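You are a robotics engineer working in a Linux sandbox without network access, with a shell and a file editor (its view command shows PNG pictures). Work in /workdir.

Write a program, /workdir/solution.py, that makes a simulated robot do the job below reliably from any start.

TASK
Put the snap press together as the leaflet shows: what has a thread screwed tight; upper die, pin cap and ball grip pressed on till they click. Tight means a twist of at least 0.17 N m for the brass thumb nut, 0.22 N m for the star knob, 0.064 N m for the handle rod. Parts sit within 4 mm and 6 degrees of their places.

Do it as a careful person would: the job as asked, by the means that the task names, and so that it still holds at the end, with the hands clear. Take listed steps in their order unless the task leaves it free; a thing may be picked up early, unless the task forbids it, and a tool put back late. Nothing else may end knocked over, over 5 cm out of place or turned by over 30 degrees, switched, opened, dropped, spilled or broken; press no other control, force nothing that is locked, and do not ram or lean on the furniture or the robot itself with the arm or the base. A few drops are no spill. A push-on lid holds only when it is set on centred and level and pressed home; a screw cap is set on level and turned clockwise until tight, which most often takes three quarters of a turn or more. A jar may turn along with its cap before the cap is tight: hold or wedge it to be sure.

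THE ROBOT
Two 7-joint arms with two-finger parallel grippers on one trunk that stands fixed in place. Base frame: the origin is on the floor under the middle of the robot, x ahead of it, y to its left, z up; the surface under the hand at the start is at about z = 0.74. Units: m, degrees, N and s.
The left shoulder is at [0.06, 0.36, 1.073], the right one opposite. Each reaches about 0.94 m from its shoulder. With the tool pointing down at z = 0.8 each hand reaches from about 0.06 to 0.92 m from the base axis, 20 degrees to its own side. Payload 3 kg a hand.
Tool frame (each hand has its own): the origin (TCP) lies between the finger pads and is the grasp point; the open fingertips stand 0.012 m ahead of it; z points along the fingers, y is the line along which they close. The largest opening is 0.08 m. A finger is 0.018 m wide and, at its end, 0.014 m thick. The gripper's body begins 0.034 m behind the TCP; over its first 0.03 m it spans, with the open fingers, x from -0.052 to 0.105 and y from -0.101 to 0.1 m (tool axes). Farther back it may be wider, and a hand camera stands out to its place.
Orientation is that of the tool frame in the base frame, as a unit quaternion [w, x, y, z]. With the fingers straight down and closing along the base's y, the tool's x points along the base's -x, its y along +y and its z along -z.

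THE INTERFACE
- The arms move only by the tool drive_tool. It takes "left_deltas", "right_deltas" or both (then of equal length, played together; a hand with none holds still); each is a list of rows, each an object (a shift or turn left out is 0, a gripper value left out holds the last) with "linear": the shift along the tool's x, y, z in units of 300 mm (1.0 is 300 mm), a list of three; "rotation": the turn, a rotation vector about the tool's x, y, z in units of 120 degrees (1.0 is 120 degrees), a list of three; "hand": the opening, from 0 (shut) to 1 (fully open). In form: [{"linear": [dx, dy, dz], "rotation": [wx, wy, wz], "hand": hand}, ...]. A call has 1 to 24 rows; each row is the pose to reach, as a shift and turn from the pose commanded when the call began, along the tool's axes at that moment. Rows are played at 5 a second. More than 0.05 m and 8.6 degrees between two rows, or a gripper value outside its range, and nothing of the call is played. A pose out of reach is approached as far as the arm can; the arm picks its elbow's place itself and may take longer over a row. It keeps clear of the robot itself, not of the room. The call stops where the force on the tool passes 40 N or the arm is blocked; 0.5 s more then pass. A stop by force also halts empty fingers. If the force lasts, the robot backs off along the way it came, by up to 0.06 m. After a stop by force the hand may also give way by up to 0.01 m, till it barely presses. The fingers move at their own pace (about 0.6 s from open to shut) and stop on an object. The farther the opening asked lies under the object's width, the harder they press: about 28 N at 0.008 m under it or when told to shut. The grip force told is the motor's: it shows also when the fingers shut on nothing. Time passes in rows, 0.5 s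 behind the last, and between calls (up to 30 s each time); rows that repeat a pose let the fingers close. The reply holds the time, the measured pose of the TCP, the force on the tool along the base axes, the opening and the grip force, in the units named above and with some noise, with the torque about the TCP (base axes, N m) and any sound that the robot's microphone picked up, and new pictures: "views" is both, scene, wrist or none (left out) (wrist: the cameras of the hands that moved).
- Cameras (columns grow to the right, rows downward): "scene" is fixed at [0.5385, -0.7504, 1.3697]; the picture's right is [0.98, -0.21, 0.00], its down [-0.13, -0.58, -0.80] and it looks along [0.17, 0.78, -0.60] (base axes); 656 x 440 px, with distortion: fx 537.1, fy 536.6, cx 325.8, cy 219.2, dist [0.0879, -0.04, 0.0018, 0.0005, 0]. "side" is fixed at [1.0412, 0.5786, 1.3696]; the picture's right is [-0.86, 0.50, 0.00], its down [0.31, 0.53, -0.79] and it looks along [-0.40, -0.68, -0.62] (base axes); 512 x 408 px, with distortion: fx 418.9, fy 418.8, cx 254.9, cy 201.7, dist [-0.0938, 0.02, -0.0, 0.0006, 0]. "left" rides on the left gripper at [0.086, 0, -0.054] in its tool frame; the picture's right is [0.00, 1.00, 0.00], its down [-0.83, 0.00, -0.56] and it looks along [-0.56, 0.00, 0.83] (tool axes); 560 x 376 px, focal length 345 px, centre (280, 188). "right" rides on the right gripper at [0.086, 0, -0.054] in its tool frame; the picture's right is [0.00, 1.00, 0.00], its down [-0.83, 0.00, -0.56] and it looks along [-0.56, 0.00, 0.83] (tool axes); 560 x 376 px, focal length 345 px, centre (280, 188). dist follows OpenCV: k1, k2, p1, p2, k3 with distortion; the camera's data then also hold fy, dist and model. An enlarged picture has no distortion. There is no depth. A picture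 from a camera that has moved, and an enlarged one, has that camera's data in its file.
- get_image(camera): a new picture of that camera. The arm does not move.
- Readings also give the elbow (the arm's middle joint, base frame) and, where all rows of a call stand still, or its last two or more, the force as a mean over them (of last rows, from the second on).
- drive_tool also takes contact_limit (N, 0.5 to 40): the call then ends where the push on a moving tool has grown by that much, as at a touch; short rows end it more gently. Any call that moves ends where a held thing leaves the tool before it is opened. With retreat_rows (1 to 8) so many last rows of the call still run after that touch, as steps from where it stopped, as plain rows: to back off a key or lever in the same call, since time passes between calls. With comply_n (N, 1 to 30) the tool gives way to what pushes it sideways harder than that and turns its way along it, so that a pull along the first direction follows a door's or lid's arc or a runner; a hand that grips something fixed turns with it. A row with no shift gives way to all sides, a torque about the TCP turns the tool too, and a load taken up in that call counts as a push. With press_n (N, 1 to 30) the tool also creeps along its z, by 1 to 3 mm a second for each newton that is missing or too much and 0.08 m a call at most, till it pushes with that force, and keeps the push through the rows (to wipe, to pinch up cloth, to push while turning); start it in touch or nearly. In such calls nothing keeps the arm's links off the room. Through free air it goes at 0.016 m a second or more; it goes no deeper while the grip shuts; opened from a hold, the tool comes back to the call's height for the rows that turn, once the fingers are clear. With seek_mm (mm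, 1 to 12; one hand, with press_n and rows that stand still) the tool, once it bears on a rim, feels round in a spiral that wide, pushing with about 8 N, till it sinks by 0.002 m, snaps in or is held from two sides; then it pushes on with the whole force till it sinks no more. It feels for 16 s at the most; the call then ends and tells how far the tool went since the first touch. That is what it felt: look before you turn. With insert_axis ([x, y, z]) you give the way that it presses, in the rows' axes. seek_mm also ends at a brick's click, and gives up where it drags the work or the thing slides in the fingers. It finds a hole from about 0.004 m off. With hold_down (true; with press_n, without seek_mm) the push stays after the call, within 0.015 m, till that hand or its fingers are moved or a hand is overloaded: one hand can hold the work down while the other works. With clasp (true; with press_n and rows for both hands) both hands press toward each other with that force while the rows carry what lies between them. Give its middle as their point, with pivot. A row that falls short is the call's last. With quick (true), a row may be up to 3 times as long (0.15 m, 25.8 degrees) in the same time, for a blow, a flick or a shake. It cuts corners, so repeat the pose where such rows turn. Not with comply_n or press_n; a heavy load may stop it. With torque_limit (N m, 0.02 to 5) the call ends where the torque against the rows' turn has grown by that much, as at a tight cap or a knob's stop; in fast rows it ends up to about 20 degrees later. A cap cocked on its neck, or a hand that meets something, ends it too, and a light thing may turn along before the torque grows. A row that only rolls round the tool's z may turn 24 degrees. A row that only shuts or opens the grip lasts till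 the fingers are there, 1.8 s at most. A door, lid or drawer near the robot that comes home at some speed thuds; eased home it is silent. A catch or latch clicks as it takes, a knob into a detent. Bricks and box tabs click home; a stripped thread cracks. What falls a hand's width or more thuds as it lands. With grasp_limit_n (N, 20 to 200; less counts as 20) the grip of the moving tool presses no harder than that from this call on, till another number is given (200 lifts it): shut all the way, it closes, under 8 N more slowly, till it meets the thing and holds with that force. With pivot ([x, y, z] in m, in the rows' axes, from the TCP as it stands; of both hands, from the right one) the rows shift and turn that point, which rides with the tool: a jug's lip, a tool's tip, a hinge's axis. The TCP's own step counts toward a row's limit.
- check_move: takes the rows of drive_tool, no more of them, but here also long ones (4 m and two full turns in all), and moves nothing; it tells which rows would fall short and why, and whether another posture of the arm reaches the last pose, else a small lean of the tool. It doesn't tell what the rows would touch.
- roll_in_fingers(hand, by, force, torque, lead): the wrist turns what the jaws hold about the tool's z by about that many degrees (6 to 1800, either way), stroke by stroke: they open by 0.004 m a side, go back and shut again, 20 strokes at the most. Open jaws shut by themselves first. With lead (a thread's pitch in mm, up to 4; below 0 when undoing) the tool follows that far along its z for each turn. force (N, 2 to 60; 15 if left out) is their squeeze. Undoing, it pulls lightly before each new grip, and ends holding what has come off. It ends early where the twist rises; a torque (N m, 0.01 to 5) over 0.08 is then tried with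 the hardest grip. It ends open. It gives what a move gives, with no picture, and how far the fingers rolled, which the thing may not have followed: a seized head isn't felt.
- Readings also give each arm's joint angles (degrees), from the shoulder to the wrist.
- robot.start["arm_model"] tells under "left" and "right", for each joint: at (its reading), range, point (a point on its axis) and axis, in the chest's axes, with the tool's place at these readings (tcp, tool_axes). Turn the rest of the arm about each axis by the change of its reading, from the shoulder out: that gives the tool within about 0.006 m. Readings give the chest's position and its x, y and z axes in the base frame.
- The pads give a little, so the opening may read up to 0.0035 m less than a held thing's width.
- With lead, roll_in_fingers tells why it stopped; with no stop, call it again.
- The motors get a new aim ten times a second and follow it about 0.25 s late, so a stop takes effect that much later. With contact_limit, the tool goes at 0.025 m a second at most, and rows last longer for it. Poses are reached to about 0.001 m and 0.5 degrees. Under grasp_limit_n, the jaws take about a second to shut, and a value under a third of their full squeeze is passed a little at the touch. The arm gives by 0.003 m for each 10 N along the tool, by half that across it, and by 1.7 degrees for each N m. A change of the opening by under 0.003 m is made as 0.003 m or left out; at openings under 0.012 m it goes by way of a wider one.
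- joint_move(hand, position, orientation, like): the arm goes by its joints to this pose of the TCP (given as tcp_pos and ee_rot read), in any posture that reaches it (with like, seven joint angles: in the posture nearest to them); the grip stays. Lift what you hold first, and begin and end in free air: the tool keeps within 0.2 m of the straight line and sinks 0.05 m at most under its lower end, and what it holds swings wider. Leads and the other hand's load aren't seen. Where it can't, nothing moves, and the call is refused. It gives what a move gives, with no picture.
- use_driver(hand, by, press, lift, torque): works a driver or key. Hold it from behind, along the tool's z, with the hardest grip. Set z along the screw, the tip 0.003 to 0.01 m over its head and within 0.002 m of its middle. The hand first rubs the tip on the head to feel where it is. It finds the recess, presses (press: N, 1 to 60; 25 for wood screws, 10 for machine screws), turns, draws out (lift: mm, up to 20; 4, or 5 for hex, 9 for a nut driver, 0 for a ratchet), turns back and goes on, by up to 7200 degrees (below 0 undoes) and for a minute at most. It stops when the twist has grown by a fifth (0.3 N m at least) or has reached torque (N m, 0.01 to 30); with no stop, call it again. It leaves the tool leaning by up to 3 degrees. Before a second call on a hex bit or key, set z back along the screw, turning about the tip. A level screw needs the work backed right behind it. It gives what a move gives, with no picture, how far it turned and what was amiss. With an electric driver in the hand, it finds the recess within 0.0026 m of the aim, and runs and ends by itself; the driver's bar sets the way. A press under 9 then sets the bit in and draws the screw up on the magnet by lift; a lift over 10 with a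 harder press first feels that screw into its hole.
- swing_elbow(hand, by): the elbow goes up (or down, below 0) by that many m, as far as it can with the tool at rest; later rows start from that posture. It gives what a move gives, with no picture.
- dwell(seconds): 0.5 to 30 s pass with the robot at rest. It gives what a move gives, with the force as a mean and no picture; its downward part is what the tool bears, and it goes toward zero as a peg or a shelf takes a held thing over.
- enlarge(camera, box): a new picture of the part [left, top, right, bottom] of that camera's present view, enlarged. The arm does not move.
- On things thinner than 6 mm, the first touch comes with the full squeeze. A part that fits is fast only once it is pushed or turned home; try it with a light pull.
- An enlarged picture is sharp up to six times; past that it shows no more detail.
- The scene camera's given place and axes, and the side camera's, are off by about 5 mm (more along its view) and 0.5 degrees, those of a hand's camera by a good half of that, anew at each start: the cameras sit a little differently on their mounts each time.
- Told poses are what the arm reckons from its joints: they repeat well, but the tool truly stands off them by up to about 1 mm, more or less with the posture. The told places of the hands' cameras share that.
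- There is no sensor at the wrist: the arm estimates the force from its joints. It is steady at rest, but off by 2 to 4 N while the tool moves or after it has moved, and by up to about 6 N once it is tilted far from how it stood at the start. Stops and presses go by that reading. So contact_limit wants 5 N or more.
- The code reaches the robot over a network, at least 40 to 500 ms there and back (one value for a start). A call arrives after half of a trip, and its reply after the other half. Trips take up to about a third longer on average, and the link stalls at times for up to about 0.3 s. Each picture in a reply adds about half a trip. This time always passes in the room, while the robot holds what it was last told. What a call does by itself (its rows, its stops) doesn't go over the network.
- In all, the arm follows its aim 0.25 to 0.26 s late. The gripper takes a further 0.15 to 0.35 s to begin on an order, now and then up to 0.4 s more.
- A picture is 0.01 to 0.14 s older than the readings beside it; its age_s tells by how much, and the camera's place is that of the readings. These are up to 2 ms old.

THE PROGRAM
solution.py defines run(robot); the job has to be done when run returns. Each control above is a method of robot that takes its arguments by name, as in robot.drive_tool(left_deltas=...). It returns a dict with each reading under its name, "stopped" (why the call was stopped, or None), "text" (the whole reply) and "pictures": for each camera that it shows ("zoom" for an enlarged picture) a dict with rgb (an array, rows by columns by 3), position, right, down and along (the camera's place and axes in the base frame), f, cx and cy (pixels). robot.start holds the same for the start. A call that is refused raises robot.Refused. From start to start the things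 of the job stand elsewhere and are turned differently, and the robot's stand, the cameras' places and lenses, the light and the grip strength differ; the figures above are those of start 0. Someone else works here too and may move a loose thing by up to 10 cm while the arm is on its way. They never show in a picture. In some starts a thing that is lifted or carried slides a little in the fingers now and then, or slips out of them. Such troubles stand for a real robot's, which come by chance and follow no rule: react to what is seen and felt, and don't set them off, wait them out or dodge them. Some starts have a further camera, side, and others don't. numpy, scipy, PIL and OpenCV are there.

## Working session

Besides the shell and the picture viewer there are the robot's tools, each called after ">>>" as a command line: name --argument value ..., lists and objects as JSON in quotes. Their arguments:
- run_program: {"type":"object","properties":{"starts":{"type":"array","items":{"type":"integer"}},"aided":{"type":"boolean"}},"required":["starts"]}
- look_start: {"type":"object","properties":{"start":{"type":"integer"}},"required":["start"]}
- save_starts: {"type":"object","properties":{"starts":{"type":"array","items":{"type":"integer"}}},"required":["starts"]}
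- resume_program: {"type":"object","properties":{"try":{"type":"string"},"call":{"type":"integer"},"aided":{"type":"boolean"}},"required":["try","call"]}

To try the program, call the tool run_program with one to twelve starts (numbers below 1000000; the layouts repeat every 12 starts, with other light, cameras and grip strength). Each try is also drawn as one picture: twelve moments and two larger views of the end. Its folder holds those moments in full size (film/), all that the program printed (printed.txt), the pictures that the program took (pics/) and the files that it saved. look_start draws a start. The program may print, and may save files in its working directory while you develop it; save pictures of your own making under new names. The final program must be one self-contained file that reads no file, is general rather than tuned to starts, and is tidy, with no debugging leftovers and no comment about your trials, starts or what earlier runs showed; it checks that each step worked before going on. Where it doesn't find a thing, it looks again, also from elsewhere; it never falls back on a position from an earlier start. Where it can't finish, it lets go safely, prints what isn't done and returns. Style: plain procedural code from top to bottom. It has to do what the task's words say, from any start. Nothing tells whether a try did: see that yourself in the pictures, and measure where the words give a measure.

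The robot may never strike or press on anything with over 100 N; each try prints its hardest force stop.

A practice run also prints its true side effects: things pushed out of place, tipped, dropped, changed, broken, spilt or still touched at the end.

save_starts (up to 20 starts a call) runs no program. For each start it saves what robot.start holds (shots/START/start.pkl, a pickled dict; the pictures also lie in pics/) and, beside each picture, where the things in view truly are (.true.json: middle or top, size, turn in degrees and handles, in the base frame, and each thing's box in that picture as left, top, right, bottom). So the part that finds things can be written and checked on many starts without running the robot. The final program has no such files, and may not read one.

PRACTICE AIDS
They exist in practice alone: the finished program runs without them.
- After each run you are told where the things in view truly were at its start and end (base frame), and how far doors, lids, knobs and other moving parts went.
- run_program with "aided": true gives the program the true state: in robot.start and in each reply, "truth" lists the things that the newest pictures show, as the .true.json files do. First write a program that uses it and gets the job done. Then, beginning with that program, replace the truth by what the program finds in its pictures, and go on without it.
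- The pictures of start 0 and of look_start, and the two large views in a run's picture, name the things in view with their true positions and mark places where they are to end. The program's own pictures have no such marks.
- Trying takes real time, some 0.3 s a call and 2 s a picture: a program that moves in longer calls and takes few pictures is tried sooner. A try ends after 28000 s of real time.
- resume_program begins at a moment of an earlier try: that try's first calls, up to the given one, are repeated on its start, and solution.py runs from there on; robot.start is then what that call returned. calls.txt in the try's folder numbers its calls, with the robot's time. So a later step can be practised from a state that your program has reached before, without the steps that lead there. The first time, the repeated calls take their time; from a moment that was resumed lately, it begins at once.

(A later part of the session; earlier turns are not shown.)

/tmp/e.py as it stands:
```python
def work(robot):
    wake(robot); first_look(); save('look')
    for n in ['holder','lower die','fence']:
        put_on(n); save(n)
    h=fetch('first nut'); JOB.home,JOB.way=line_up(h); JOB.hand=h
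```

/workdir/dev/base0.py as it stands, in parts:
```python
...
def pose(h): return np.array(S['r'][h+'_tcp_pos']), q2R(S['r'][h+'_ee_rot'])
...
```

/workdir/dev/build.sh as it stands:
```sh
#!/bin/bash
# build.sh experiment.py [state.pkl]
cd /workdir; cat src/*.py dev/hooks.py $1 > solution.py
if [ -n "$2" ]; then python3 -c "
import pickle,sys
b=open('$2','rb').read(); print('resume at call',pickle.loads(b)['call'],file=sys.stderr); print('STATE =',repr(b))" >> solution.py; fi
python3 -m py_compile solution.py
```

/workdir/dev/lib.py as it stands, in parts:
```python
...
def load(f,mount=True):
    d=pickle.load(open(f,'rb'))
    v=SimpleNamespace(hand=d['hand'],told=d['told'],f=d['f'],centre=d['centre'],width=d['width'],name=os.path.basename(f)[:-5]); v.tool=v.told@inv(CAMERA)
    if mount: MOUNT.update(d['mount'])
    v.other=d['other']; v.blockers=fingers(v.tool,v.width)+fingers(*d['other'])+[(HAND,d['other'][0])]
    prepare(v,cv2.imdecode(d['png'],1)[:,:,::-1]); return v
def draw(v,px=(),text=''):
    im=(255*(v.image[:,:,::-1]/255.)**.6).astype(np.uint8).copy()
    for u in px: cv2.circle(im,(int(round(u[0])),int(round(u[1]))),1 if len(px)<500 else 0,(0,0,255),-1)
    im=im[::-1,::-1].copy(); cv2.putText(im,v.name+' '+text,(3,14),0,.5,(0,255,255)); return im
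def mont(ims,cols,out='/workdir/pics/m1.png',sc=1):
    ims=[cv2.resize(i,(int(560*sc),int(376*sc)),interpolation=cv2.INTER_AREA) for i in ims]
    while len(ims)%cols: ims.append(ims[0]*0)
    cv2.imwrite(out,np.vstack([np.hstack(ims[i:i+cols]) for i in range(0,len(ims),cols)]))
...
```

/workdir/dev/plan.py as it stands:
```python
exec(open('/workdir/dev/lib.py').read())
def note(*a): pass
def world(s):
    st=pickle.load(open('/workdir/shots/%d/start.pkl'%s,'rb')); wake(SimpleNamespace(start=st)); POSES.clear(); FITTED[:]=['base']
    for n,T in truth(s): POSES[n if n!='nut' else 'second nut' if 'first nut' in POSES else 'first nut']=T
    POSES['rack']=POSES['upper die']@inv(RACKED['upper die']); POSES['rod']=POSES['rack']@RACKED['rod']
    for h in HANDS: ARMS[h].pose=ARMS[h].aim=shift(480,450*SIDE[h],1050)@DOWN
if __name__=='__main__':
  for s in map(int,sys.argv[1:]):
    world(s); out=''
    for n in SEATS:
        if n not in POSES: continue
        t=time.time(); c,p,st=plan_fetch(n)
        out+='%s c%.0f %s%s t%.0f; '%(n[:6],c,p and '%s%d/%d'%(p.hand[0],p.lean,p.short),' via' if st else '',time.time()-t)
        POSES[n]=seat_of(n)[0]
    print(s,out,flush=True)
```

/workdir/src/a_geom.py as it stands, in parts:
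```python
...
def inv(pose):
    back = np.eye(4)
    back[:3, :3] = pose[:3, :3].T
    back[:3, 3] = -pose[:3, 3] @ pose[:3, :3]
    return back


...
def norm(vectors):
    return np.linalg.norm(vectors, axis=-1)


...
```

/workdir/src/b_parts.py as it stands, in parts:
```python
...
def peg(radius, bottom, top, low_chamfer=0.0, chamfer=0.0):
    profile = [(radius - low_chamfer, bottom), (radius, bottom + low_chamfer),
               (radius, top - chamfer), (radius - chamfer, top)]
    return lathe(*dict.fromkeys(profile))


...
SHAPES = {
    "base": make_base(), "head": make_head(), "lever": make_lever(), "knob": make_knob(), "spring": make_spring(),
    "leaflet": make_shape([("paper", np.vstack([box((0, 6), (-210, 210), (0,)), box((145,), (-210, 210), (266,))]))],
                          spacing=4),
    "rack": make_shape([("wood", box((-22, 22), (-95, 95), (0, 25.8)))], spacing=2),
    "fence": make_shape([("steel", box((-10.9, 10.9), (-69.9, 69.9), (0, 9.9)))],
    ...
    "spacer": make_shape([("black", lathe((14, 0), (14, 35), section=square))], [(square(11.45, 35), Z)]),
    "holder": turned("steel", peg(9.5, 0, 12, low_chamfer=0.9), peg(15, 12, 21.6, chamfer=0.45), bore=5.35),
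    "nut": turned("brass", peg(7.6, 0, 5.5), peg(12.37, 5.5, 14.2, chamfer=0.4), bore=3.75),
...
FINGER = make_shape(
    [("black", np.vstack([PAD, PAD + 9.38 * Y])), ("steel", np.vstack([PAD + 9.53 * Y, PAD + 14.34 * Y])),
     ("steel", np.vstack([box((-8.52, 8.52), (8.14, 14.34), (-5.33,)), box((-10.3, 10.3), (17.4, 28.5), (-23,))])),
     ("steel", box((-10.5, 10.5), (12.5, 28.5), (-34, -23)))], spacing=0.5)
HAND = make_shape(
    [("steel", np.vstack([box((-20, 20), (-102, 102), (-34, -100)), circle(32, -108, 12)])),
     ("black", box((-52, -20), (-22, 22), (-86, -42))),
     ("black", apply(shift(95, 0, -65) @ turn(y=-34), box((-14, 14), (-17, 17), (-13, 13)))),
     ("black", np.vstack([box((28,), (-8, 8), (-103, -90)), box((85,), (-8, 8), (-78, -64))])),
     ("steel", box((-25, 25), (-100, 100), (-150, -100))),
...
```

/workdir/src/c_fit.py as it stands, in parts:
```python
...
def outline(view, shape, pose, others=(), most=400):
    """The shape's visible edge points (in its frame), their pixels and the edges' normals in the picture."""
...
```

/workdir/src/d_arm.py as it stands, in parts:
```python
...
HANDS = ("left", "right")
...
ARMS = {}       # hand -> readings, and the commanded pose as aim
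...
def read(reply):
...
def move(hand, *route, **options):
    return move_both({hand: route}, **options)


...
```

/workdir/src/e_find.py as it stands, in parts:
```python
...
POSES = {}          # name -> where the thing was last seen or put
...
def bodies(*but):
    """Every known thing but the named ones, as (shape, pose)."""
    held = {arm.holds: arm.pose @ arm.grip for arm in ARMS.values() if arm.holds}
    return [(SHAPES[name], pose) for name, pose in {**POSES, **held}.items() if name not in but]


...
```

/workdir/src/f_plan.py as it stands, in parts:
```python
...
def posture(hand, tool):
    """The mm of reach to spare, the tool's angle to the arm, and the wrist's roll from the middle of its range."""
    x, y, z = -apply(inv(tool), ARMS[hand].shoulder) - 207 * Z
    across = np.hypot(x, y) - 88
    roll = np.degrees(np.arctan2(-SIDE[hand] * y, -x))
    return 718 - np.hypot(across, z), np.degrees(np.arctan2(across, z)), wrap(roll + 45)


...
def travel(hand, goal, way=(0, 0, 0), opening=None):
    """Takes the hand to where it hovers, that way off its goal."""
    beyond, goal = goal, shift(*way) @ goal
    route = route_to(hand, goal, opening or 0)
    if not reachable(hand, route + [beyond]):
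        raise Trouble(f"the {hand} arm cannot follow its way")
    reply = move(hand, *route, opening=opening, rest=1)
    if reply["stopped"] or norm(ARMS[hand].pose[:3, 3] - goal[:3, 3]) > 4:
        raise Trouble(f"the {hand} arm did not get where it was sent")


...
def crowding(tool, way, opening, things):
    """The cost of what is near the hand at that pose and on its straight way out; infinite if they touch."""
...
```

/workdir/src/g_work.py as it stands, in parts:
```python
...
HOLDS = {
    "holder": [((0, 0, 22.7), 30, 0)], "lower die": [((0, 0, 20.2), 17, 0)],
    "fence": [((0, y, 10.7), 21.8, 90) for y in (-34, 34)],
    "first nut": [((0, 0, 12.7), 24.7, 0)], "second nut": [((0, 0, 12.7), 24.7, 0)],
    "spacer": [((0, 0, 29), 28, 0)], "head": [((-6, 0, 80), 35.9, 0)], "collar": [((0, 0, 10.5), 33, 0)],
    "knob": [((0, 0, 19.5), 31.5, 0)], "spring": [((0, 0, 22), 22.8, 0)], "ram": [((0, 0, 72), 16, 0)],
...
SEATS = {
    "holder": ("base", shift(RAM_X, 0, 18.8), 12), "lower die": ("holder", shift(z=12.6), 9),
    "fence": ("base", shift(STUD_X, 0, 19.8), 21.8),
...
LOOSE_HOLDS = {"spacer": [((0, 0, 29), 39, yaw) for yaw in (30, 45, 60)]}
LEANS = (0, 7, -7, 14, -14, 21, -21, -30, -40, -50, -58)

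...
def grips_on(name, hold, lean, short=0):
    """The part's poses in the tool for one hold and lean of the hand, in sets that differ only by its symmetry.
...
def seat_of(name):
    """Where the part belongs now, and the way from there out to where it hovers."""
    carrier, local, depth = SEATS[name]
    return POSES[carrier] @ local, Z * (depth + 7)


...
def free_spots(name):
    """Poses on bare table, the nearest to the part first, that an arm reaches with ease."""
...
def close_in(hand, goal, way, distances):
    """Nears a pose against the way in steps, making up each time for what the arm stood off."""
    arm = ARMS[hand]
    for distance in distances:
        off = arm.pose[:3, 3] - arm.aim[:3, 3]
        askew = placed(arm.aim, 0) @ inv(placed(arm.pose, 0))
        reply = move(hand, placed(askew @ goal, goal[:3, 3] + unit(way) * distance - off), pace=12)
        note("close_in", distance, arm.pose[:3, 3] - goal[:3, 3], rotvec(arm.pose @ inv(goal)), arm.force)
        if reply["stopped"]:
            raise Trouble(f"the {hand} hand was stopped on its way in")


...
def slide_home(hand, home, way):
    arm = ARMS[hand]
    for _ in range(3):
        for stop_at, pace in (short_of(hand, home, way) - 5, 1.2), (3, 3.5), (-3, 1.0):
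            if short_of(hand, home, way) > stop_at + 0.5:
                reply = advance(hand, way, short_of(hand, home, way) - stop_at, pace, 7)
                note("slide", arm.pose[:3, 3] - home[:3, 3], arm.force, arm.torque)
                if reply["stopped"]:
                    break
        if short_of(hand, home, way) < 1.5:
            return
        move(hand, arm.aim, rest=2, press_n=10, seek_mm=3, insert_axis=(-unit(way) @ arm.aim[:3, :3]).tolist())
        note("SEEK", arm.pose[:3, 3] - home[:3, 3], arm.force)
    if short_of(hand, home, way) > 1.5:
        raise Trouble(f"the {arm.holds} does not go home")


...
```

```bash
cd /workdir && grep -v -e claim -e ' pic ' -e 'in reach' runs/015_start0/log.txt | cut -c1-220
```

```text
6|4 STATE look
6|4 PLAN holder 16.57 right ((0 0 22.70) 30 0) 0 0 (112.11 80.52 1.91) False
11|36 take holder 0.81 [ 713.94 -160.31  739.05    0.     -0.     -0.  ] [-1.93  0.17 -0.95  0.   -0.   -0.  ]
12|38 close_in 14 [ 0.45 -0.6  14.08] [ 0.06 -0.1  -0.1 ] [-0.4 -1.5 -0.6]
13|39 close_in 0 [ 0.05  0.7  -0.52] [0.1  0.06 0.41] [-0.9  0.8  0.9]
14|40 gripped 28.90 30 [-0.9  0.2 -0.4]
15|42 lifted 28.90 [-0.8  0.  -2.3]
19|45 press 0.76 [-2.31  0.71 -0.87] [ 0.21 -0.08 -0.12]
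19|45 grip 0.73 [ 0.28 -0.25  0.66  0.01 -0.25  0.  ]
20|46 close_in 17.00 [ 0.42 -0.11 17.56] [ 0.2   0.13 -0.  ] [-0.5 -1.1 -1. ]
21|47 close_in 15.50 [ 0.52 -0.11 14.86] [ 0.2   0.13 -0.  ] [-0.2 -1.3 -1.8]
22|48 close_in 14.00 [-0.38  0.09 14.76] [-0.33  0.35  0.  ] [-1.   0.6 -1.7]
23|50 slide [-0.28  0.09  9.06] [-0.9 -2.2 -1.4] [ 0.18 -0.16  0.04]
24|51 slide [-0.18 -0.31  3.46] [-0.7  0.  -1. ] [ 0.04 -0.21  0.  ]
25|53   > drive_tool {'contact_limit': 7} stopped in row 6 (right hand): the force on the tool changed by as much as was asked; the commanded pose now lies on the row's line, as far along as the tool got
25|53 slide [-0.28 -0.01  1.96] [-0.9  0.  -0.9] [ 0.06 -0.13  0.1 ]
26|59   > drive_tool {'press_n': 10, 'seek_mm': 3} the right tool went since the first touch: [0.0001, -0.0011, -0.0008] | stopped in row 3 (right hand): it sank and bears again, or is held from two sides; the commanded 
26|59 SEEK [ 0.02 -1.01  0.96] [-1.2 -0.9 -1.1]
27|61   > drive_tool {'contact_limit': 7} stopped in row 5 (right hand): the force on the tool changed by as much as was asked; the commanded pose now lies on the row's line, as far along as the tool got
27|61 slide [ 0.02 -0.81  0.96] [-1.2 -1.  -1.2] [ 0.23 -0.08  0.12]
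32|64 press 0.73 [0.25 0.07 0.09] [ 0.14 -0.13 -0.01]
32|64 SEATED holder 0.77 [ 0.32 -0.35  1.51  0.47 -0.28  0.  ]
32|64 STATE holder
32|64 PLAN lower die 22.63 right ((0 0 20.20) 17 0) 0 0 (18.57 82.99 4.64) False
35|70 take lower die 0.77 [ 829.53 -233.47  756.57   -0.     -0.    -10.4 ] [-2.44  0.86 -0.43 -0.    0.    0.  ]
36|71 close_in 14 [ 0.07 -0.53 14.07] [0.01 0.26 0.1 ] [-0.5 -1.5  0.1]
37|73 close_in 0 [ 0.27 -0.43  0.17] [-0.16 -0.2  -0.41] [-2.3 -1.8 -0.7]
38|74 gripped 16.00 17 [-2.2 -1.8 -0.6]
39|75 lifted 16.00 [-0.9 -0.6 -0.2]
43|79 press 0.75 [-0.21  0.   -0.07] [ 0.17 -0.09 -0.02]
43|79 grip 0.57 [-1.65 -0.2   1.4   0.08  2.48  0.  ]
44|81 close_in 14.00 [-0.43 -0.1  14.4 ] [ 0.06 -0.54 -0.02] [-0.9 -0.1 -1. ]
45|82 close_in 12.50 [-0.13 -0.2  12.7 ] [ 0.13  0.03 -0.01] [-0.1 -0.1 -1.1]
46|82 close_in 11.00 [ 0.57 -0.5  11.5 ] [ 0.13  0.03 -0.01] [ 0.2 -1.  -1.7]
47|84 slide [0.67 0.1  6.6 ] [0.5 0.4 1.3] [0.19 0.   0.  ]
48|85 slide [0.47 0.4  2.2 ] [-1.7 -0.3 -2. ] [ 0.21 -0.26  0.01]
49|87 slide [ 0.67  0.4  -0.3 ] [-1.5 -0.5  3.1] [ 0.21 -0.16 -0.08]
54|91 press 0.72 [-0.11 -0.25 -0.2 ] [ 0.16 -0.23 -0.02]
54|91 SEATED lower die 0.73 [ 0.38  0.03 -0.35  0.12 -0.27  0.  ]
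54|91 STATE lower die
54|91 PLAN fence 17.48 left ((0 -34 10.70) 21.80 90) -7 0 (106.05 74.52 -8.38) False
58|99 Traceback (most recent call last):
  File "solution.py", line 1179, in run
    work(robot)
    ~~~~^^^^^^^
  File "solution.py", line 1186, in work
    put_on(n); save(n)
    ~~~~~~^^^
  File "solution.py", line 1103, in put_on
    hand = fetch(name)
  File "solution.py", line 1095, in fetch
    take(plan.hand, name, plan.hold, plan.pick)
    ~~~~^^^^^^^^^^^^^^^^^^^^^^^^^^^^^^^^^^^^^^^
  File "solution.py", line 957, in take
    travel(hand, pick, way, opening=hold[1] + 9)
    ~~~~~~^^^^^^^^^^^^^^^^^^^^^^^^^^^^^^^^^^^^^^
  File "solution.py", line 781, in travel
    raise Trouble(f"the {hand} arm did not get where it was sent")
<run_path>.Trouble: the left arm did not get where it was sent

58|99 STATE end
```

```bash
cd /workdir && grep -v -e claim -e ' pic ' -e 'in reach' runs/015_start13/log.txt | cut -c1-220 | head -30; tail -4 runs/015_start0/calls.txt | cut -c1-400; cat > dev/show.py <<'EOF'
# show.py run [who-filter] [from call] [to call]: overlays of the fits
exec(open('/workdir/dev/lib.py').read())
ALL={**SHAPES,'FINGER':FINGER,'HAND':HAND}
def fits_of(d): return pickle.load(open(d+'/fits.pkl','rb'))
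def sights_of(d,f): return [(load('%s/%s.view'%(d,n)),fr,[(ALL[k],p) for k,p in m],[(ALL[k],p) for k,p in o]) for n,fr,m,o in f['sights']]
def overlay(sight,pose,text=''):
    v,fr,m,o=sight; B=[(s,fr@pose@p) for s,p in m]
    px=np.vstack([outline(v,*b,B[:k]+B[k+1:]+o,most=300)[1] for k,b in enumerate(B)])
    return draw(v,np.vstack([px]*(1+500//max(1,len(px)))),text)
if __name__=='__main__':
    d=glob.glob('/workdir/runs/'+sys.argv[1]+'*')[0]; who=sys.argv[2] if len(sys.argv)>2 else ''; lo,hi=(list(map(int,sys.argv[3:5]))+[0,9999][len(sys.argv[3:5]):])
    ims=[]
    for f in fits_of(d):
        if any(w in f['who'] for w in who.split(',')) and lo<=f['call']<=hi:
            S=sights_of(d,f)
            for s in S[:1] if 'press' in f['who'] else S[-1:]: ims.append(overlay(s,f['result'][0],'%s %d %.2f'%(f['who'],f['call'],f['result'][1])))
    print(len(ims)); ims=ims[-12:]; mont(ims,3 if len(ims)>4 else 2 if len(ims)!=3 else 3,sc=1 if len(ims)<=9 else .9)
EOF
python3 dev/show.py 015_start0
```

```text
6|5 STATE look
6|5 PLAN holder 16.41 right ((0 0 22.70) 30 0) 0 0 (85.28 80.91 2.70) False
11|42 take holder 0.73 [ 739.88 -142.03  738.78   -0.      0.     -0.  ] [ 0.84  1.2  -1.22 -0.   -0.   -0.  ]
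12|44 close_in 14 [-0.46  0.49 13.71] [ 0. -0.  0.] [-0.1  0.2  1.3]
13|45 close_in 0 [ 0.14 -0.51  0.51] [ 0. -0.  0.] [-0.2 -0.1  1.1]
14|46 gripped 28.60 30 [-0.5 -0.2  0.9]
15|48 lifted 28.60 [ 1.  -0.3 -3.3]
19|51 press 0.78 [ 0.44  2.27 -1.17] [-0.11 -0.01 -0.03]
19|51 grip 0.68 [-0.22  0.08  0.23  0.06  0.37  0.  ]
20|53 close_in 17.00 [ 0.45 -0.36 17.51] [-0.21  0.04  0.  ] [ 0.6  0.5 -0.3]
21|54 close_in 15.50 [ 0.45 -0.16 15.41] [-0.21  0.04  0.  ] [ 0.7  0.8 -0.5]
22|55 close_in 14.00 [ 0.35  0.44 13.71] [ 0.4  -0.23 -0.  ] [ 0.6  0.1 -1.8]
23|57   > drive_tool {'contact_limit': 7} stopped in row 5 (right hand): the force on the tool changed by as much as was asked; the commanded pose now lies on the row's line, as far along as the tool got
23|57 slide [ 0.05 -0.16 12.01] [ 0.2 -0.7 -0.5] [-0.01  0.07  0.09]
24|60   > drive_tool {'press_n': 10, 'seek_mm': 3} the right tool went since the first touch: [0.0001, -0.0003, -0.0101] | stopped in row 3 (right hand): it sank and bears again, or is held from two sides; the commanded 
24|60 SEEK [-0.05 -0.46  1.81] [0.4 0.2 0.9]
25|61   > drive_tool {'contact_limit': 7} stopped in row 5 (right hand): the force on the tool changed by as much as was asked; the commanded pose now lies on the row's line, as far along as the tool got
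25|61 slide [ 0.05 -0.26  1.81] [0.4 0.2 0.2] [-0.02 -0.09 -0.04]
26|67   > drive_tool {'press_n': 10, 'seek_mm': 3} the right tool went since the first touch: [-0.0008, -0.0009, 0.0001] | stopped in row 3 (right hand): it sank and bears again, or is held from two sides; the commanded 
26|67 SEEK [-0.55 -1.36  1.81] [2.1 0.8 0. ]
27|68   > drive_tool {'contact_limit': 7} stopped in row 5 (right hand): the force on the tool changed by as much as was asked; the commanded pose now lies on the row's line, as far along as the tool got
27|68 slide [-0.55 -1.26  1.71] [ 1.3  0.3 -0.6] [ 0.    0.12 -0.01]
28|82   > drive_tool {'press_n': 10, 'seek_mm': 3} the right tool went since the first touch: [-0.0002, 0.0003, -0.0001] | stopped in row 3 (right hand): it sank and bears again, or is held from two sides; the commanded 
28|82 SEEK [-0.55 -0.96  1.61] [ 1.7  0.6 -0.9]
28|82 Traceback (most recent call last):
  File "solution.py", line 1179, in run
    work(robot)
    ~~~~^^^^^^^
  File "solution.py", line 1186, in work
    put_on(n); save(n)
55 91.7 s check_move
56 95.1 s drive_tool
57 95.2 s check_move
58 99.2 s drive_tool
10
```

View /workdir/pics/m1.png

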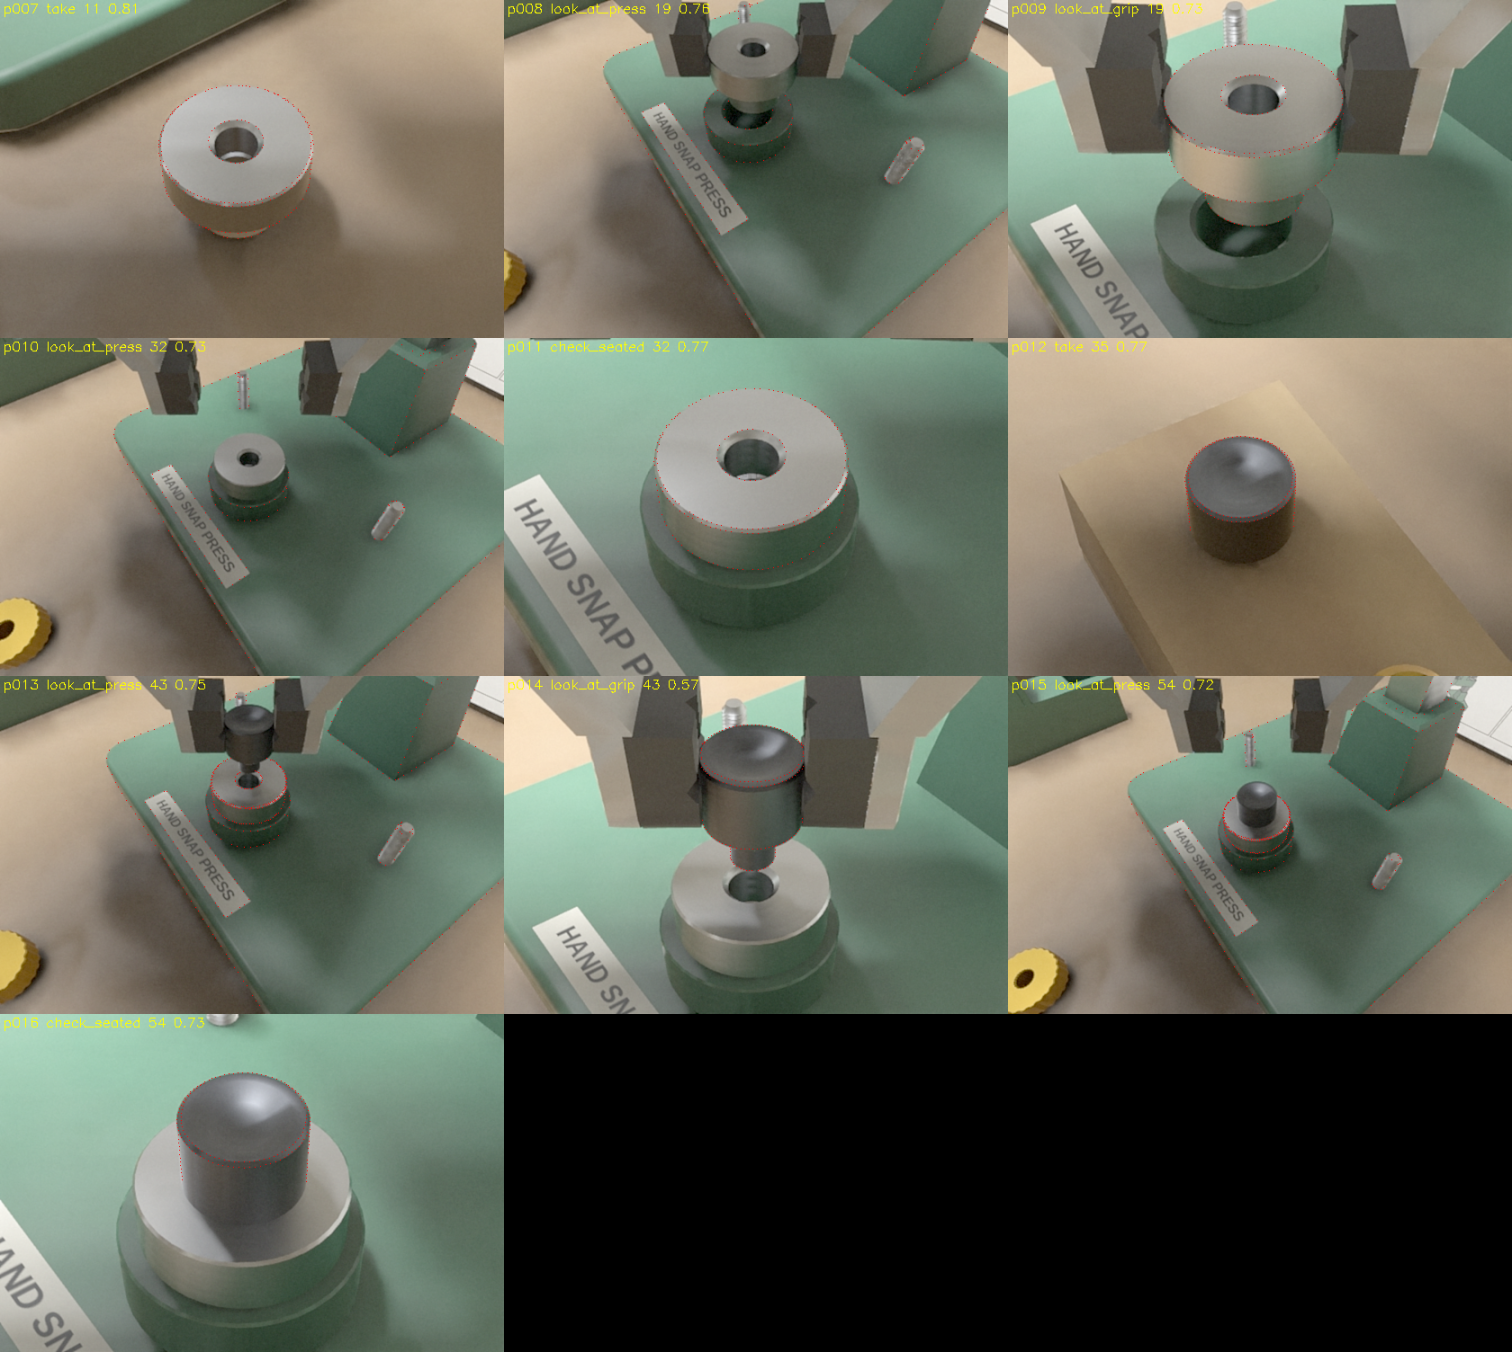

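```bash
cd /workdir && cat > /tmp/t.py <<'EOF'
__name__='x'
exec(open('/workdir/dev/plan.py').read())
for s in (0,9,7):
    world(s)
    for n in ['holder','lower die','fence','first nut','second nut']: POSES[n]=seat_of(n)[0]
    n='spacer'; hold=HOLDS[n][0]; out=''
    for h in HANDS:
        for lean in (-50,-58):
            print(h,lean,[(np.array(posture(h,seat_of(n)[0]@inv(g))).round(),round(crowding(seat_of(n)[0]@inv(g),seat_of(n)[1],33,bodies(n)),0)) for g in grips_on(n,hold,lean)[0]])
    print([p[:2,3] for p in free_spots(n)])
    for n in 'collar','knob': print(n,POSES[n][:2,3],POSES['spacer'][:2,3],POSES['ram'][:2,3],POSES['spring'][:2,3],[max(posture('left',POSES[n]@inv(x))[0] for x in grips_on(n,HOLDS[n][0],l,5)[0]).round() for l in (-21,-30,-40)])
EOF
python3 /tmp/t.py | sed 's/np.float64//g; s/array//g'
```

```text
left -50 [(([ 71.,  43., 105.]), inf), (([-138.,  118.,  170.]), (5.0)), (([-188.,  130.,  -99.]), (5.0)), (([ 38.,  64., -36.]), (5.0))]
left -58 [(([ 76.,  38., 115.]), inf), (([-156.,  123.,  168.]), (4.0)), (([-211.,  136.,  -96.]), (4.0)), (([ 40.,  63., -42.]), (4.0))]
right -50 [(([99., 31., 85.]), inf), (([ 23.,  78., -46.]), (5.0)), (([-188.,  135., -114.]), (5.0)), (([-79., 109., 159.]), (5.0))]
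right -58 [(([101.,  23.,  97.]), inf), (([ 22.,  79., -50.]), (4.0)), (([-215.,  142., -112.]), (4.0)), (([-92., 112., 159.]), (4.0))]
[([800., 320.]), ([800., 400.]), ([720., 400.]), ([760., 120.])]
collar [887. 184.] [904. 124.] [690. 293.] [801. 182.] [(17.0), (34.0), (44.0)]
knob [706. 237.] [904. 124.] [690. 293.] [801. 182.] [(194.0), (208.0), (217.0)]
left -50 [(([82., 30., 82.]), inf), (([-93., 107., 158.]), (5.0)), (([-208.,  136., -116.]), (5.0)), (([  2.,  80., -47.]), (5.0))]
left -58 [(([84., 22., 93.]), inf), (([-106.,  111.,  158.]), (4.0)), (([-234.,  142., -114.]), (4.0)), (([  0.,  80., -50.]), (4.0))]
right -50 [(([-28.,  41., 100.]), inf), (([-70.,  67., -36.]), (5.0)), (([-296.,  132., -101.]), (5.0)), (([-234.,  116.,  166.]), (5.0))]
right -58 [(([-24.,  36., 110.]), inf), (([-68.,  66., -42.]), (4.0)), (([-320.,  138.,  -98.]), (4.0)), (([-250.,  120.,  165.]), (4.0))]
[([800., 400.]), ([760., 340.]), ([620.,  40.]), ([720., -60.])]
collar [932. 232.] [854. 245.] [661. 323.] [842. 302.] [(-18.0), (-1.0), (11.0)]
knob [694. 443.] [854. 245.] [661. 323.] [842. 302.] [(218.0), (232.0), (239.0)]
left -50 [(([80., 34., 92.]), inf), (([-110.,  112.,  162.]), (5.0)), (([-201.,  134., -109.]), (5.0)), (([ 18.,  74., -43.]), (5.0))]
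left -58 [(([ 83.,  28., 104.]), inf), (([-125.,  115.,  161.]), (4.0)), (([-226.,  140., -106.]), (4.0)), (([ 17.,  74., -47.]), (4.0))]
right -50 [(([74., 38., 98.]), inf), (([ 24.,  70., -40.]), (5.0)), (([-198.,  133., -104.]), (5.0)), (([-126.,  115.,  166.]), (5.0))]
right -58 [(([ 78.,  33., 109.]), inf), (([ 25.,  69., -45.]), (4.0)), (([-223.,  139., -102.]), (4.0)), (([-142.,  119.,  164.]), (4.0))]
[([800., 360.]), ([780., 280.]), ([760., 420.]), ([580.,  60.])]
collar [844. 213.] [895. 133.] [692. 305.] [821. 153.] [(64.0), (80.0), (90.0)]
knob [939. 268.] [895. 133.] [692. 305.] [821. 153.] [(-21.0), (-4.0), (8.0)]
```

```bash
cd /workdir && python3 - <<'EOF'
s=open('src/g_work.py').read()
s=s.replace("21, -21, -30, -40, -50, -58)","21, -21, 30, -30, 40, 50, 58)").replace("way) < 1.5","way) < 2.5").replace("way) > 1.5","way) > 2.5").replace("18.8), 12)","20.5), 10.3)")
s=s.replace('''note("close_in", distance, arm.pose[:3, 3] - goal[:3, 3],''','''note("close_in", distance, off, arm.pose[:3, 3] - goal[:3, 3],''')
open('src/g_work.py','w').write(s)
s=open('src/b_parts.py').read()
s=s.replace("peg(9.5, 0, 12, low_chamfer=0.9), peg(15, 12, 21.6, chamfer=0.45)","peg(9.5, 0, 10.3, low_chamfer=0.9), peg(15, 10.3, 21.4, chamfer=0.45)")
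open('src/b_parts.py','w').write(s)
s=open('src/f_plan.py').read()
s=s.replace('''    if reply["stopped"] or norm''','''    note("travel", ARMS[hand].pose[:3, 3] - goal[:3, 3], reply[hand + "_joint angles"])
    if not reply["stopped"] and norm(ARMS[hand].pose[:3, 3] - goal[:3, 3]) > 1.5:
        reply = move(hand, goal, rest=2)
        note("travel again", ARMS[hand].pose[:3, 3] - goal[:3, 3], reply[hand + "_joint angles"])
    if reply["stopped"] or norm''')
open('src/f_plan.py','w').write(s)
EOF
python3 dev/plan.py 0 1 2 3 4 5 & python3 dev/plan.py 6 7 8 9 10 11; wait
cat > dev/log.sh <<'EOF'
#!/bin/bash
# log.sh run [from call] [extra grep -v pattern]
awk -F'|' -v a=${2:-0} '!($1+0>0) || $1+0>=a' /workdir/runs/$1*/log.txt | grep -v -e claim -e ' pic ' -e 'in reach' -e '~~' -e "${3:-zzzz}" | sed 's/; the commanded pose.*//; s/the force on the tool changed by as much as was asked/touch/' | cut -c1-230
EOF
chmod +x dev/log.sh; dev/build.sh /tmp/e.py
```

```text
6 holder c40 r-30/0 t0; lower  c30 r-14/0 t2; fence c45 l7/0 t0; first  c17 l0/0 t1; second c32 l-7/0 t2; spacer c140 l-21/0 via t1; head c3 l0/0 t0; collar c43 l-14/0 t0; knob c36 l-7/0 t0; spring c10 l-7/0 t0; 
0 holder c9 r0/0 t1; lower  c22 r0/0 t1; fence c17 l-7/0 t0; first  c17 l0/0 t1; second c16 r0/0 t1; spacer c110 l50/0 t4; head c3 r0/0 t0; collar c100 l-30/0 via t1; knob c62 l-21/0 t0; spring c10 l-7/0 t0; 
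7 holder c10 r0/0 t1; lower  c17 r0/0 t1; fence c18 r-7/0 t0; first  c16 l0/0 t1; second c16 r0/0 t1; spacer c148 l-30/0 via t1; head c10 l-7/0 t0; collar c43 l-14/0 t0; knob cinf None t2; spring c10 l-7/0 t0; 
1 holder c8 r0/0 t0; lower  c24 r-7/0 t1; fence c18 r14/0 t0; first  c17 r0/0 t1; second c17 r0/0 t1; spacer c135 l-21/0 via t1; head c4 r0/0 t0; collar c88 l-30/0 via t1; knob c26 l-7/0 t0; spring c11 l7/0 t0; 
8 holder c9 l0/0 t1; lower  c31 r-14/0 t1; fence c18 l-7/0 t0; first  c17 l0/0 t1; second c16 r0/0 t1; spacer c154 l40/0 via t2; head c17 l-14/0 t0; collar c115 l-30/0 via t1; knob c64 l-21/0 t0; spring c10 l-7/0 t0; 
2 holder c8 r0/0 t0; lower  c30 r-14/0 t1; fence c17 l-7/0 t0; first  c17 r0/0 t1; second c16 r0/0 t1; spacer c111 l0/0 via t1; head c4 l0/0 t0; collar c101 l-30/0 via t1; knob c29 l-7/0 t0; spring c13 l7/0 t0; 
9 holder c40 r-30/0 t1; lower  c46 r-30/0 t0; fence c18 l-7/0 t0; first  c17 l0/0 t1; second c47 r-30/0 t1; spacer c136 l-7/0 via t1; head c10 l-7/0 t0; collar cinf None t1; knob c40 l-14/0 t0; spring c10 l-7/0 t0; 
10 holder c9 r0/0 t0; lower  c23 r-7/0 t1; fence c17 l-7/0 t0; first  c16 l0/0 t1; second c16 r0/0 t1; spacer c151 l-30/0 via t1; head c11 r-7/0 t0; collar c90 l-14/0 t0; knob c48 l-21/0 t0; spring c10 l-7/0 t0; 
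3 holder c72 r-30/0 t0; lower  c24 r-7/0 t1; fence c18 l-7/0 t0; first  c31 l-14/0 t1; second c22 r0/0 t1; spacer c128 l50/0 t6; head c3 l0/0 t0; collar c89 l-30/0 via t1; knob c19 l0/0 t0; spring c10 l-7/0 t0; 
4 holder c8 r0/0 t0; lower  c23 r-7/0 t1; fence c17 l-14/0 t0; first  c16 l0/0 t1; second c17 r0/0 t1; spacer c135 l-30/0 via t1; head c3 r0/0 t0; collar c83 l-14/0 t0; knob c46 l-14/0 t0; spring c11 l-7/0 t0; 
11 holder c8 r0/0 t0; lower  c23 r-7/0 t1; fence c17 l-7/0 t0; first  c16 l0/0 t1; second c17 r0/0 t1; spacer c150 l50/0 t4; head c4 l0/0 t0; collar c53 l-14/0 t0; knob c41 l-14/0 t0; spring c11 l-7/0 t0; 
5 holder c9 r0/0 t0; lower  c24 r-7/0 t1; fence c18 r-7/0 t0; first  c17 l0/0 t1; second c16 r0/0 t1; spacer c139 l-30/0 via t1; head c5 l0/0 t0; collar c43 l-14/0 t0; knob c73 l-21/0 t0; spring c11 l-7/0 t0; 
```

>>> run_program --starts '[0]'

```text
start 0: the program ran to its end; ended at 132 s after 90 calls; force stops 0; side effects: sp nut1 is still touched; picture: runs/016_start0/film.png
truly, at the start (base frame, m): press base middle [0.747, -0.028, 0.818], turned -84.0 degrees; die holder middle [0.715, -0.159, 0.75], turned -109.0 degrees; cupped lower die middle [0.831, -0.232, 0.767], turned -100.0 degrees; cloth fence middle [0.576, -0.148, 0.745], turned -93.0 degrees; square spacer middle [0.904, 0.124, 0.757], turned -77.0 degrees; press head middle [0.612, 0.147, 0.787], turned -77.0 degrees; clamp collar middle [0.887, 0.184, 0.744], turned -87.0 degrees; return spring middle [0.801, 0.182, 0.752], turned -82.0 degrees; press ram middle [0.69, 0.293, 0.78], turned -87.0 degrees; lever block middle [0.6, 0.264, 0.758], turned -86.0 degrees; pivot pin middle [0.815, -0.321, 0.772], turned -100.0 degrees; brass thumb nut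 middle [0.591, -0.042, 0.747], turned -92.0 degrees; brass thumb nut middle [0.63, -0.157, 0.747], turned -89.0 degrees; star knob middle [0.706, 0.237, 0.75], turned -72.0 degrees; brass upper die middle [0.823, -0.276, 0.769], turned -100.0 degrees; pin cap middle [0.708, -0.291, 0.747], turned -110.0 degrees
truly, at the end (base frame, m): press base middle [0.747, -0.028, 0.818], turned -84.0 degrees; die holder middle [0.702, -0.033, 0.771], turned -107.0 degrees; cupped lower die middle [0.703, -0.033, 0.783], turned -88.0 degrees; cloth fence middle [0.734, -0.03, 0.765], turned -84.0 degrees; square spacer middle [0.904, 0.124, 0.757], turned -77.0 degrees; press head middle [0.612, 0.147, 0.787], turned -77.0 degrees; clamp collar middle [0.887, 0.184, 0.744], turned -87.0 degrees; return spring middle [0.801, 0.182, 0.752], turned -82.0 degrees; press ram middle [0.69, 0.293, 0.78], turned -87.0 degrees; lever block middle [0.6, 0.264, 0.758], turned -86.0 degrees; pivot pin middle [0.815, -0.321, 0.772], turned -100.0 degrees; brass thumb nut middle [0.591, -0.042, 0.747], turned -92.0 degrees; brass thumb nut middle [0.728, 0.024, 0.791], turned -68.0 degrees; star knob middle [0.706, 0.237, 0.75], turned -72.0 degrees; brass upper die middle [0.823, -0.276, 0.769], turned -100.0 degrees; pin cap middle [0.708, -0.291, 0.747], turned -110.0 degrees
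```

```bash
cd /workdir && dev/log.sh 016_start0 48
```

```text
52|83 press 0.62 [-0.09 -0.33 -0.53] [ 0.31 -0.17  0.38]
52|83 SEATED lower die 0.73 [ 0.85  0.42 -0.57  0.38 -0.53  0.  ]
52|83 STATE lower die
52|83 PLAN fence 17.47 left ((0 -34 10.70) 21.80 90) -7 0 (106.14 74.52 -8.36) False
54|88 travel [ 0.59 -0.01 -0.56] (-9.30 -18.60 -2.50 141.90 -1.00 56.80 -11.30)
56|92 travel [-0.46 -0.36  0.18] (29.20 47.00 14.50 92.40 -7.70 37.70 -48.20)
57|92 take fence 0.83 [ 575.44 -147.42  740.01    0.     -0.     -3.17] [-1.38  2.15  0.01 -0.    0.   -0.07]
58|93 close_in 14 [-0.46 -0.36  0.18] [ 0.38  0.2  13.67] [0.03 0.15 0.32] [1.8 0.3 0.9]
59|94 close_in 0 [-0.08 -0.16 -0.15] [ 0.28 -0.4   0.47] [-0.14  0.12 -0.25] [ 1.  -0.5  1.4]
60|96 gripped 21.50 21.80 [ 1.1 -0.5  1.3]
61|97 lifted 21.50 [ 0.8 -1.  -0.4]
63|101 travel [-0.03 -0.04  0.22] (19.10 56.60 11.10 73.30 -4.20 47.00 -56.30)
65|101 press 0.64 [0.9  1.56 1.76] [-0.08  0.28 -0.24]
65|101 grip 0.72 [0.03 0.52 0.12 0.05 0.6  0.24]
66|102 close_in 26.80 [-0.03 -0.04  0.22] [-0.26 -0.25 26.54] [0.11 0.15 0.17] [ 0.7 -0.4 -0.2]
67|103 close_in 25.30 [-0.29 -0.29 -0.04] [-0.26  0.35 25.64] [ 0.11  0.11 -0.4 ] [ 0.9 -0.5 -0.3]
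68|104 close_in 23.80 [-0.55  0.05  0.31] [ 0.84  0.05 23.74] [-0.3   0.21  0.17] [ 0.3 -0.8 -1.1]
69|106 slide [ 0.54  0.05 18.64] [ 0.3 -1.1 -0.8] [ 0.32  0.16 -0.01]
70|107 slide [ 0.54 -0.05  2.44] [ 1.2  0.4 -1.5] [0.05 0.26 0.23]
71|109   > drive_tool {'contact_limit': 7} stopped in row 6 (left hand): touch
71|109 slide [0.54 0.15 0.24] [0.5 0.  0.3] [0.04 0.15 0.21]
76|113 press 0.64 [-0.48  0.28 -0.16] [-0.03  0.31 -0.08]
76|113 SEATED fence 0.81 [ 0.54 -0.01  0.08 -0.02  0.25  0.26]
76|113 STATE fence
76|113 PLAN first nut 16.13 left ((0 0 12.70) 24.70 0) 0 0 (26.14 80.87 -2.76) False
78|119 travel [-0.57  0.45 -0.81] (35.50 61.80 11.00 62.00 -11.70 56.90 -43.00)
79|119 take first nut 0.50 [ 629.56 -156.15  739.7     0.      0.      0.  ] [-1.24  2.07 -0.3   0.    0.    0.  ]
80|120 close_in 14 [-0.57  0.45 -0.81] [-0.44 -0.32 14.2 ] [-0.   -0.16  0.32] [ 1.  -0.1  0.4]
81|122 close_in 0 [-1.01  0.13 -0.61] [ 0.16 -0.72  0.1 ] [-0.   -0.16 -0.16] [-0.4  0.3  1.4]
82|123 gripped 24.20 24.70 [0.6 0.  3.5]
83|124 lifted 24.20 [ 1.1  0.1 -0.2]
85|129 travel [-0.77 -0.59 -0.49] (21.80 55.80 7.30 72.40 -7.40 52.00 -39.40)
87|129 press 0.71 [ 0.19 -0.24 -0.36] [-0.15  0.22  0.13]
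87|129 grip 0.55 [-0.43  0.16  0.43  0.07 -0.43  0.01]
88|130 close_in 16.90 [-0.77 -0.59 -0.49] [ 0.55  0.6  17.23] [ 0.    0.07 -0.  ] [0.6 0.  0.7]
89|131 close_in 15.40 [-0.22  0.01 -0.16] [ 0.45 -0.9  15.83] [ 0.03 -0.09 -0.  ] [ 0.8  0.1 -0.1]
90|132 close_in 13.90 [ 0.23 -0.89  0.28] [-0.55  0.6  13.63] [ 0.    0.07 -0.  ] [0.7 0.1 0.5]
90|132 STATE end
```

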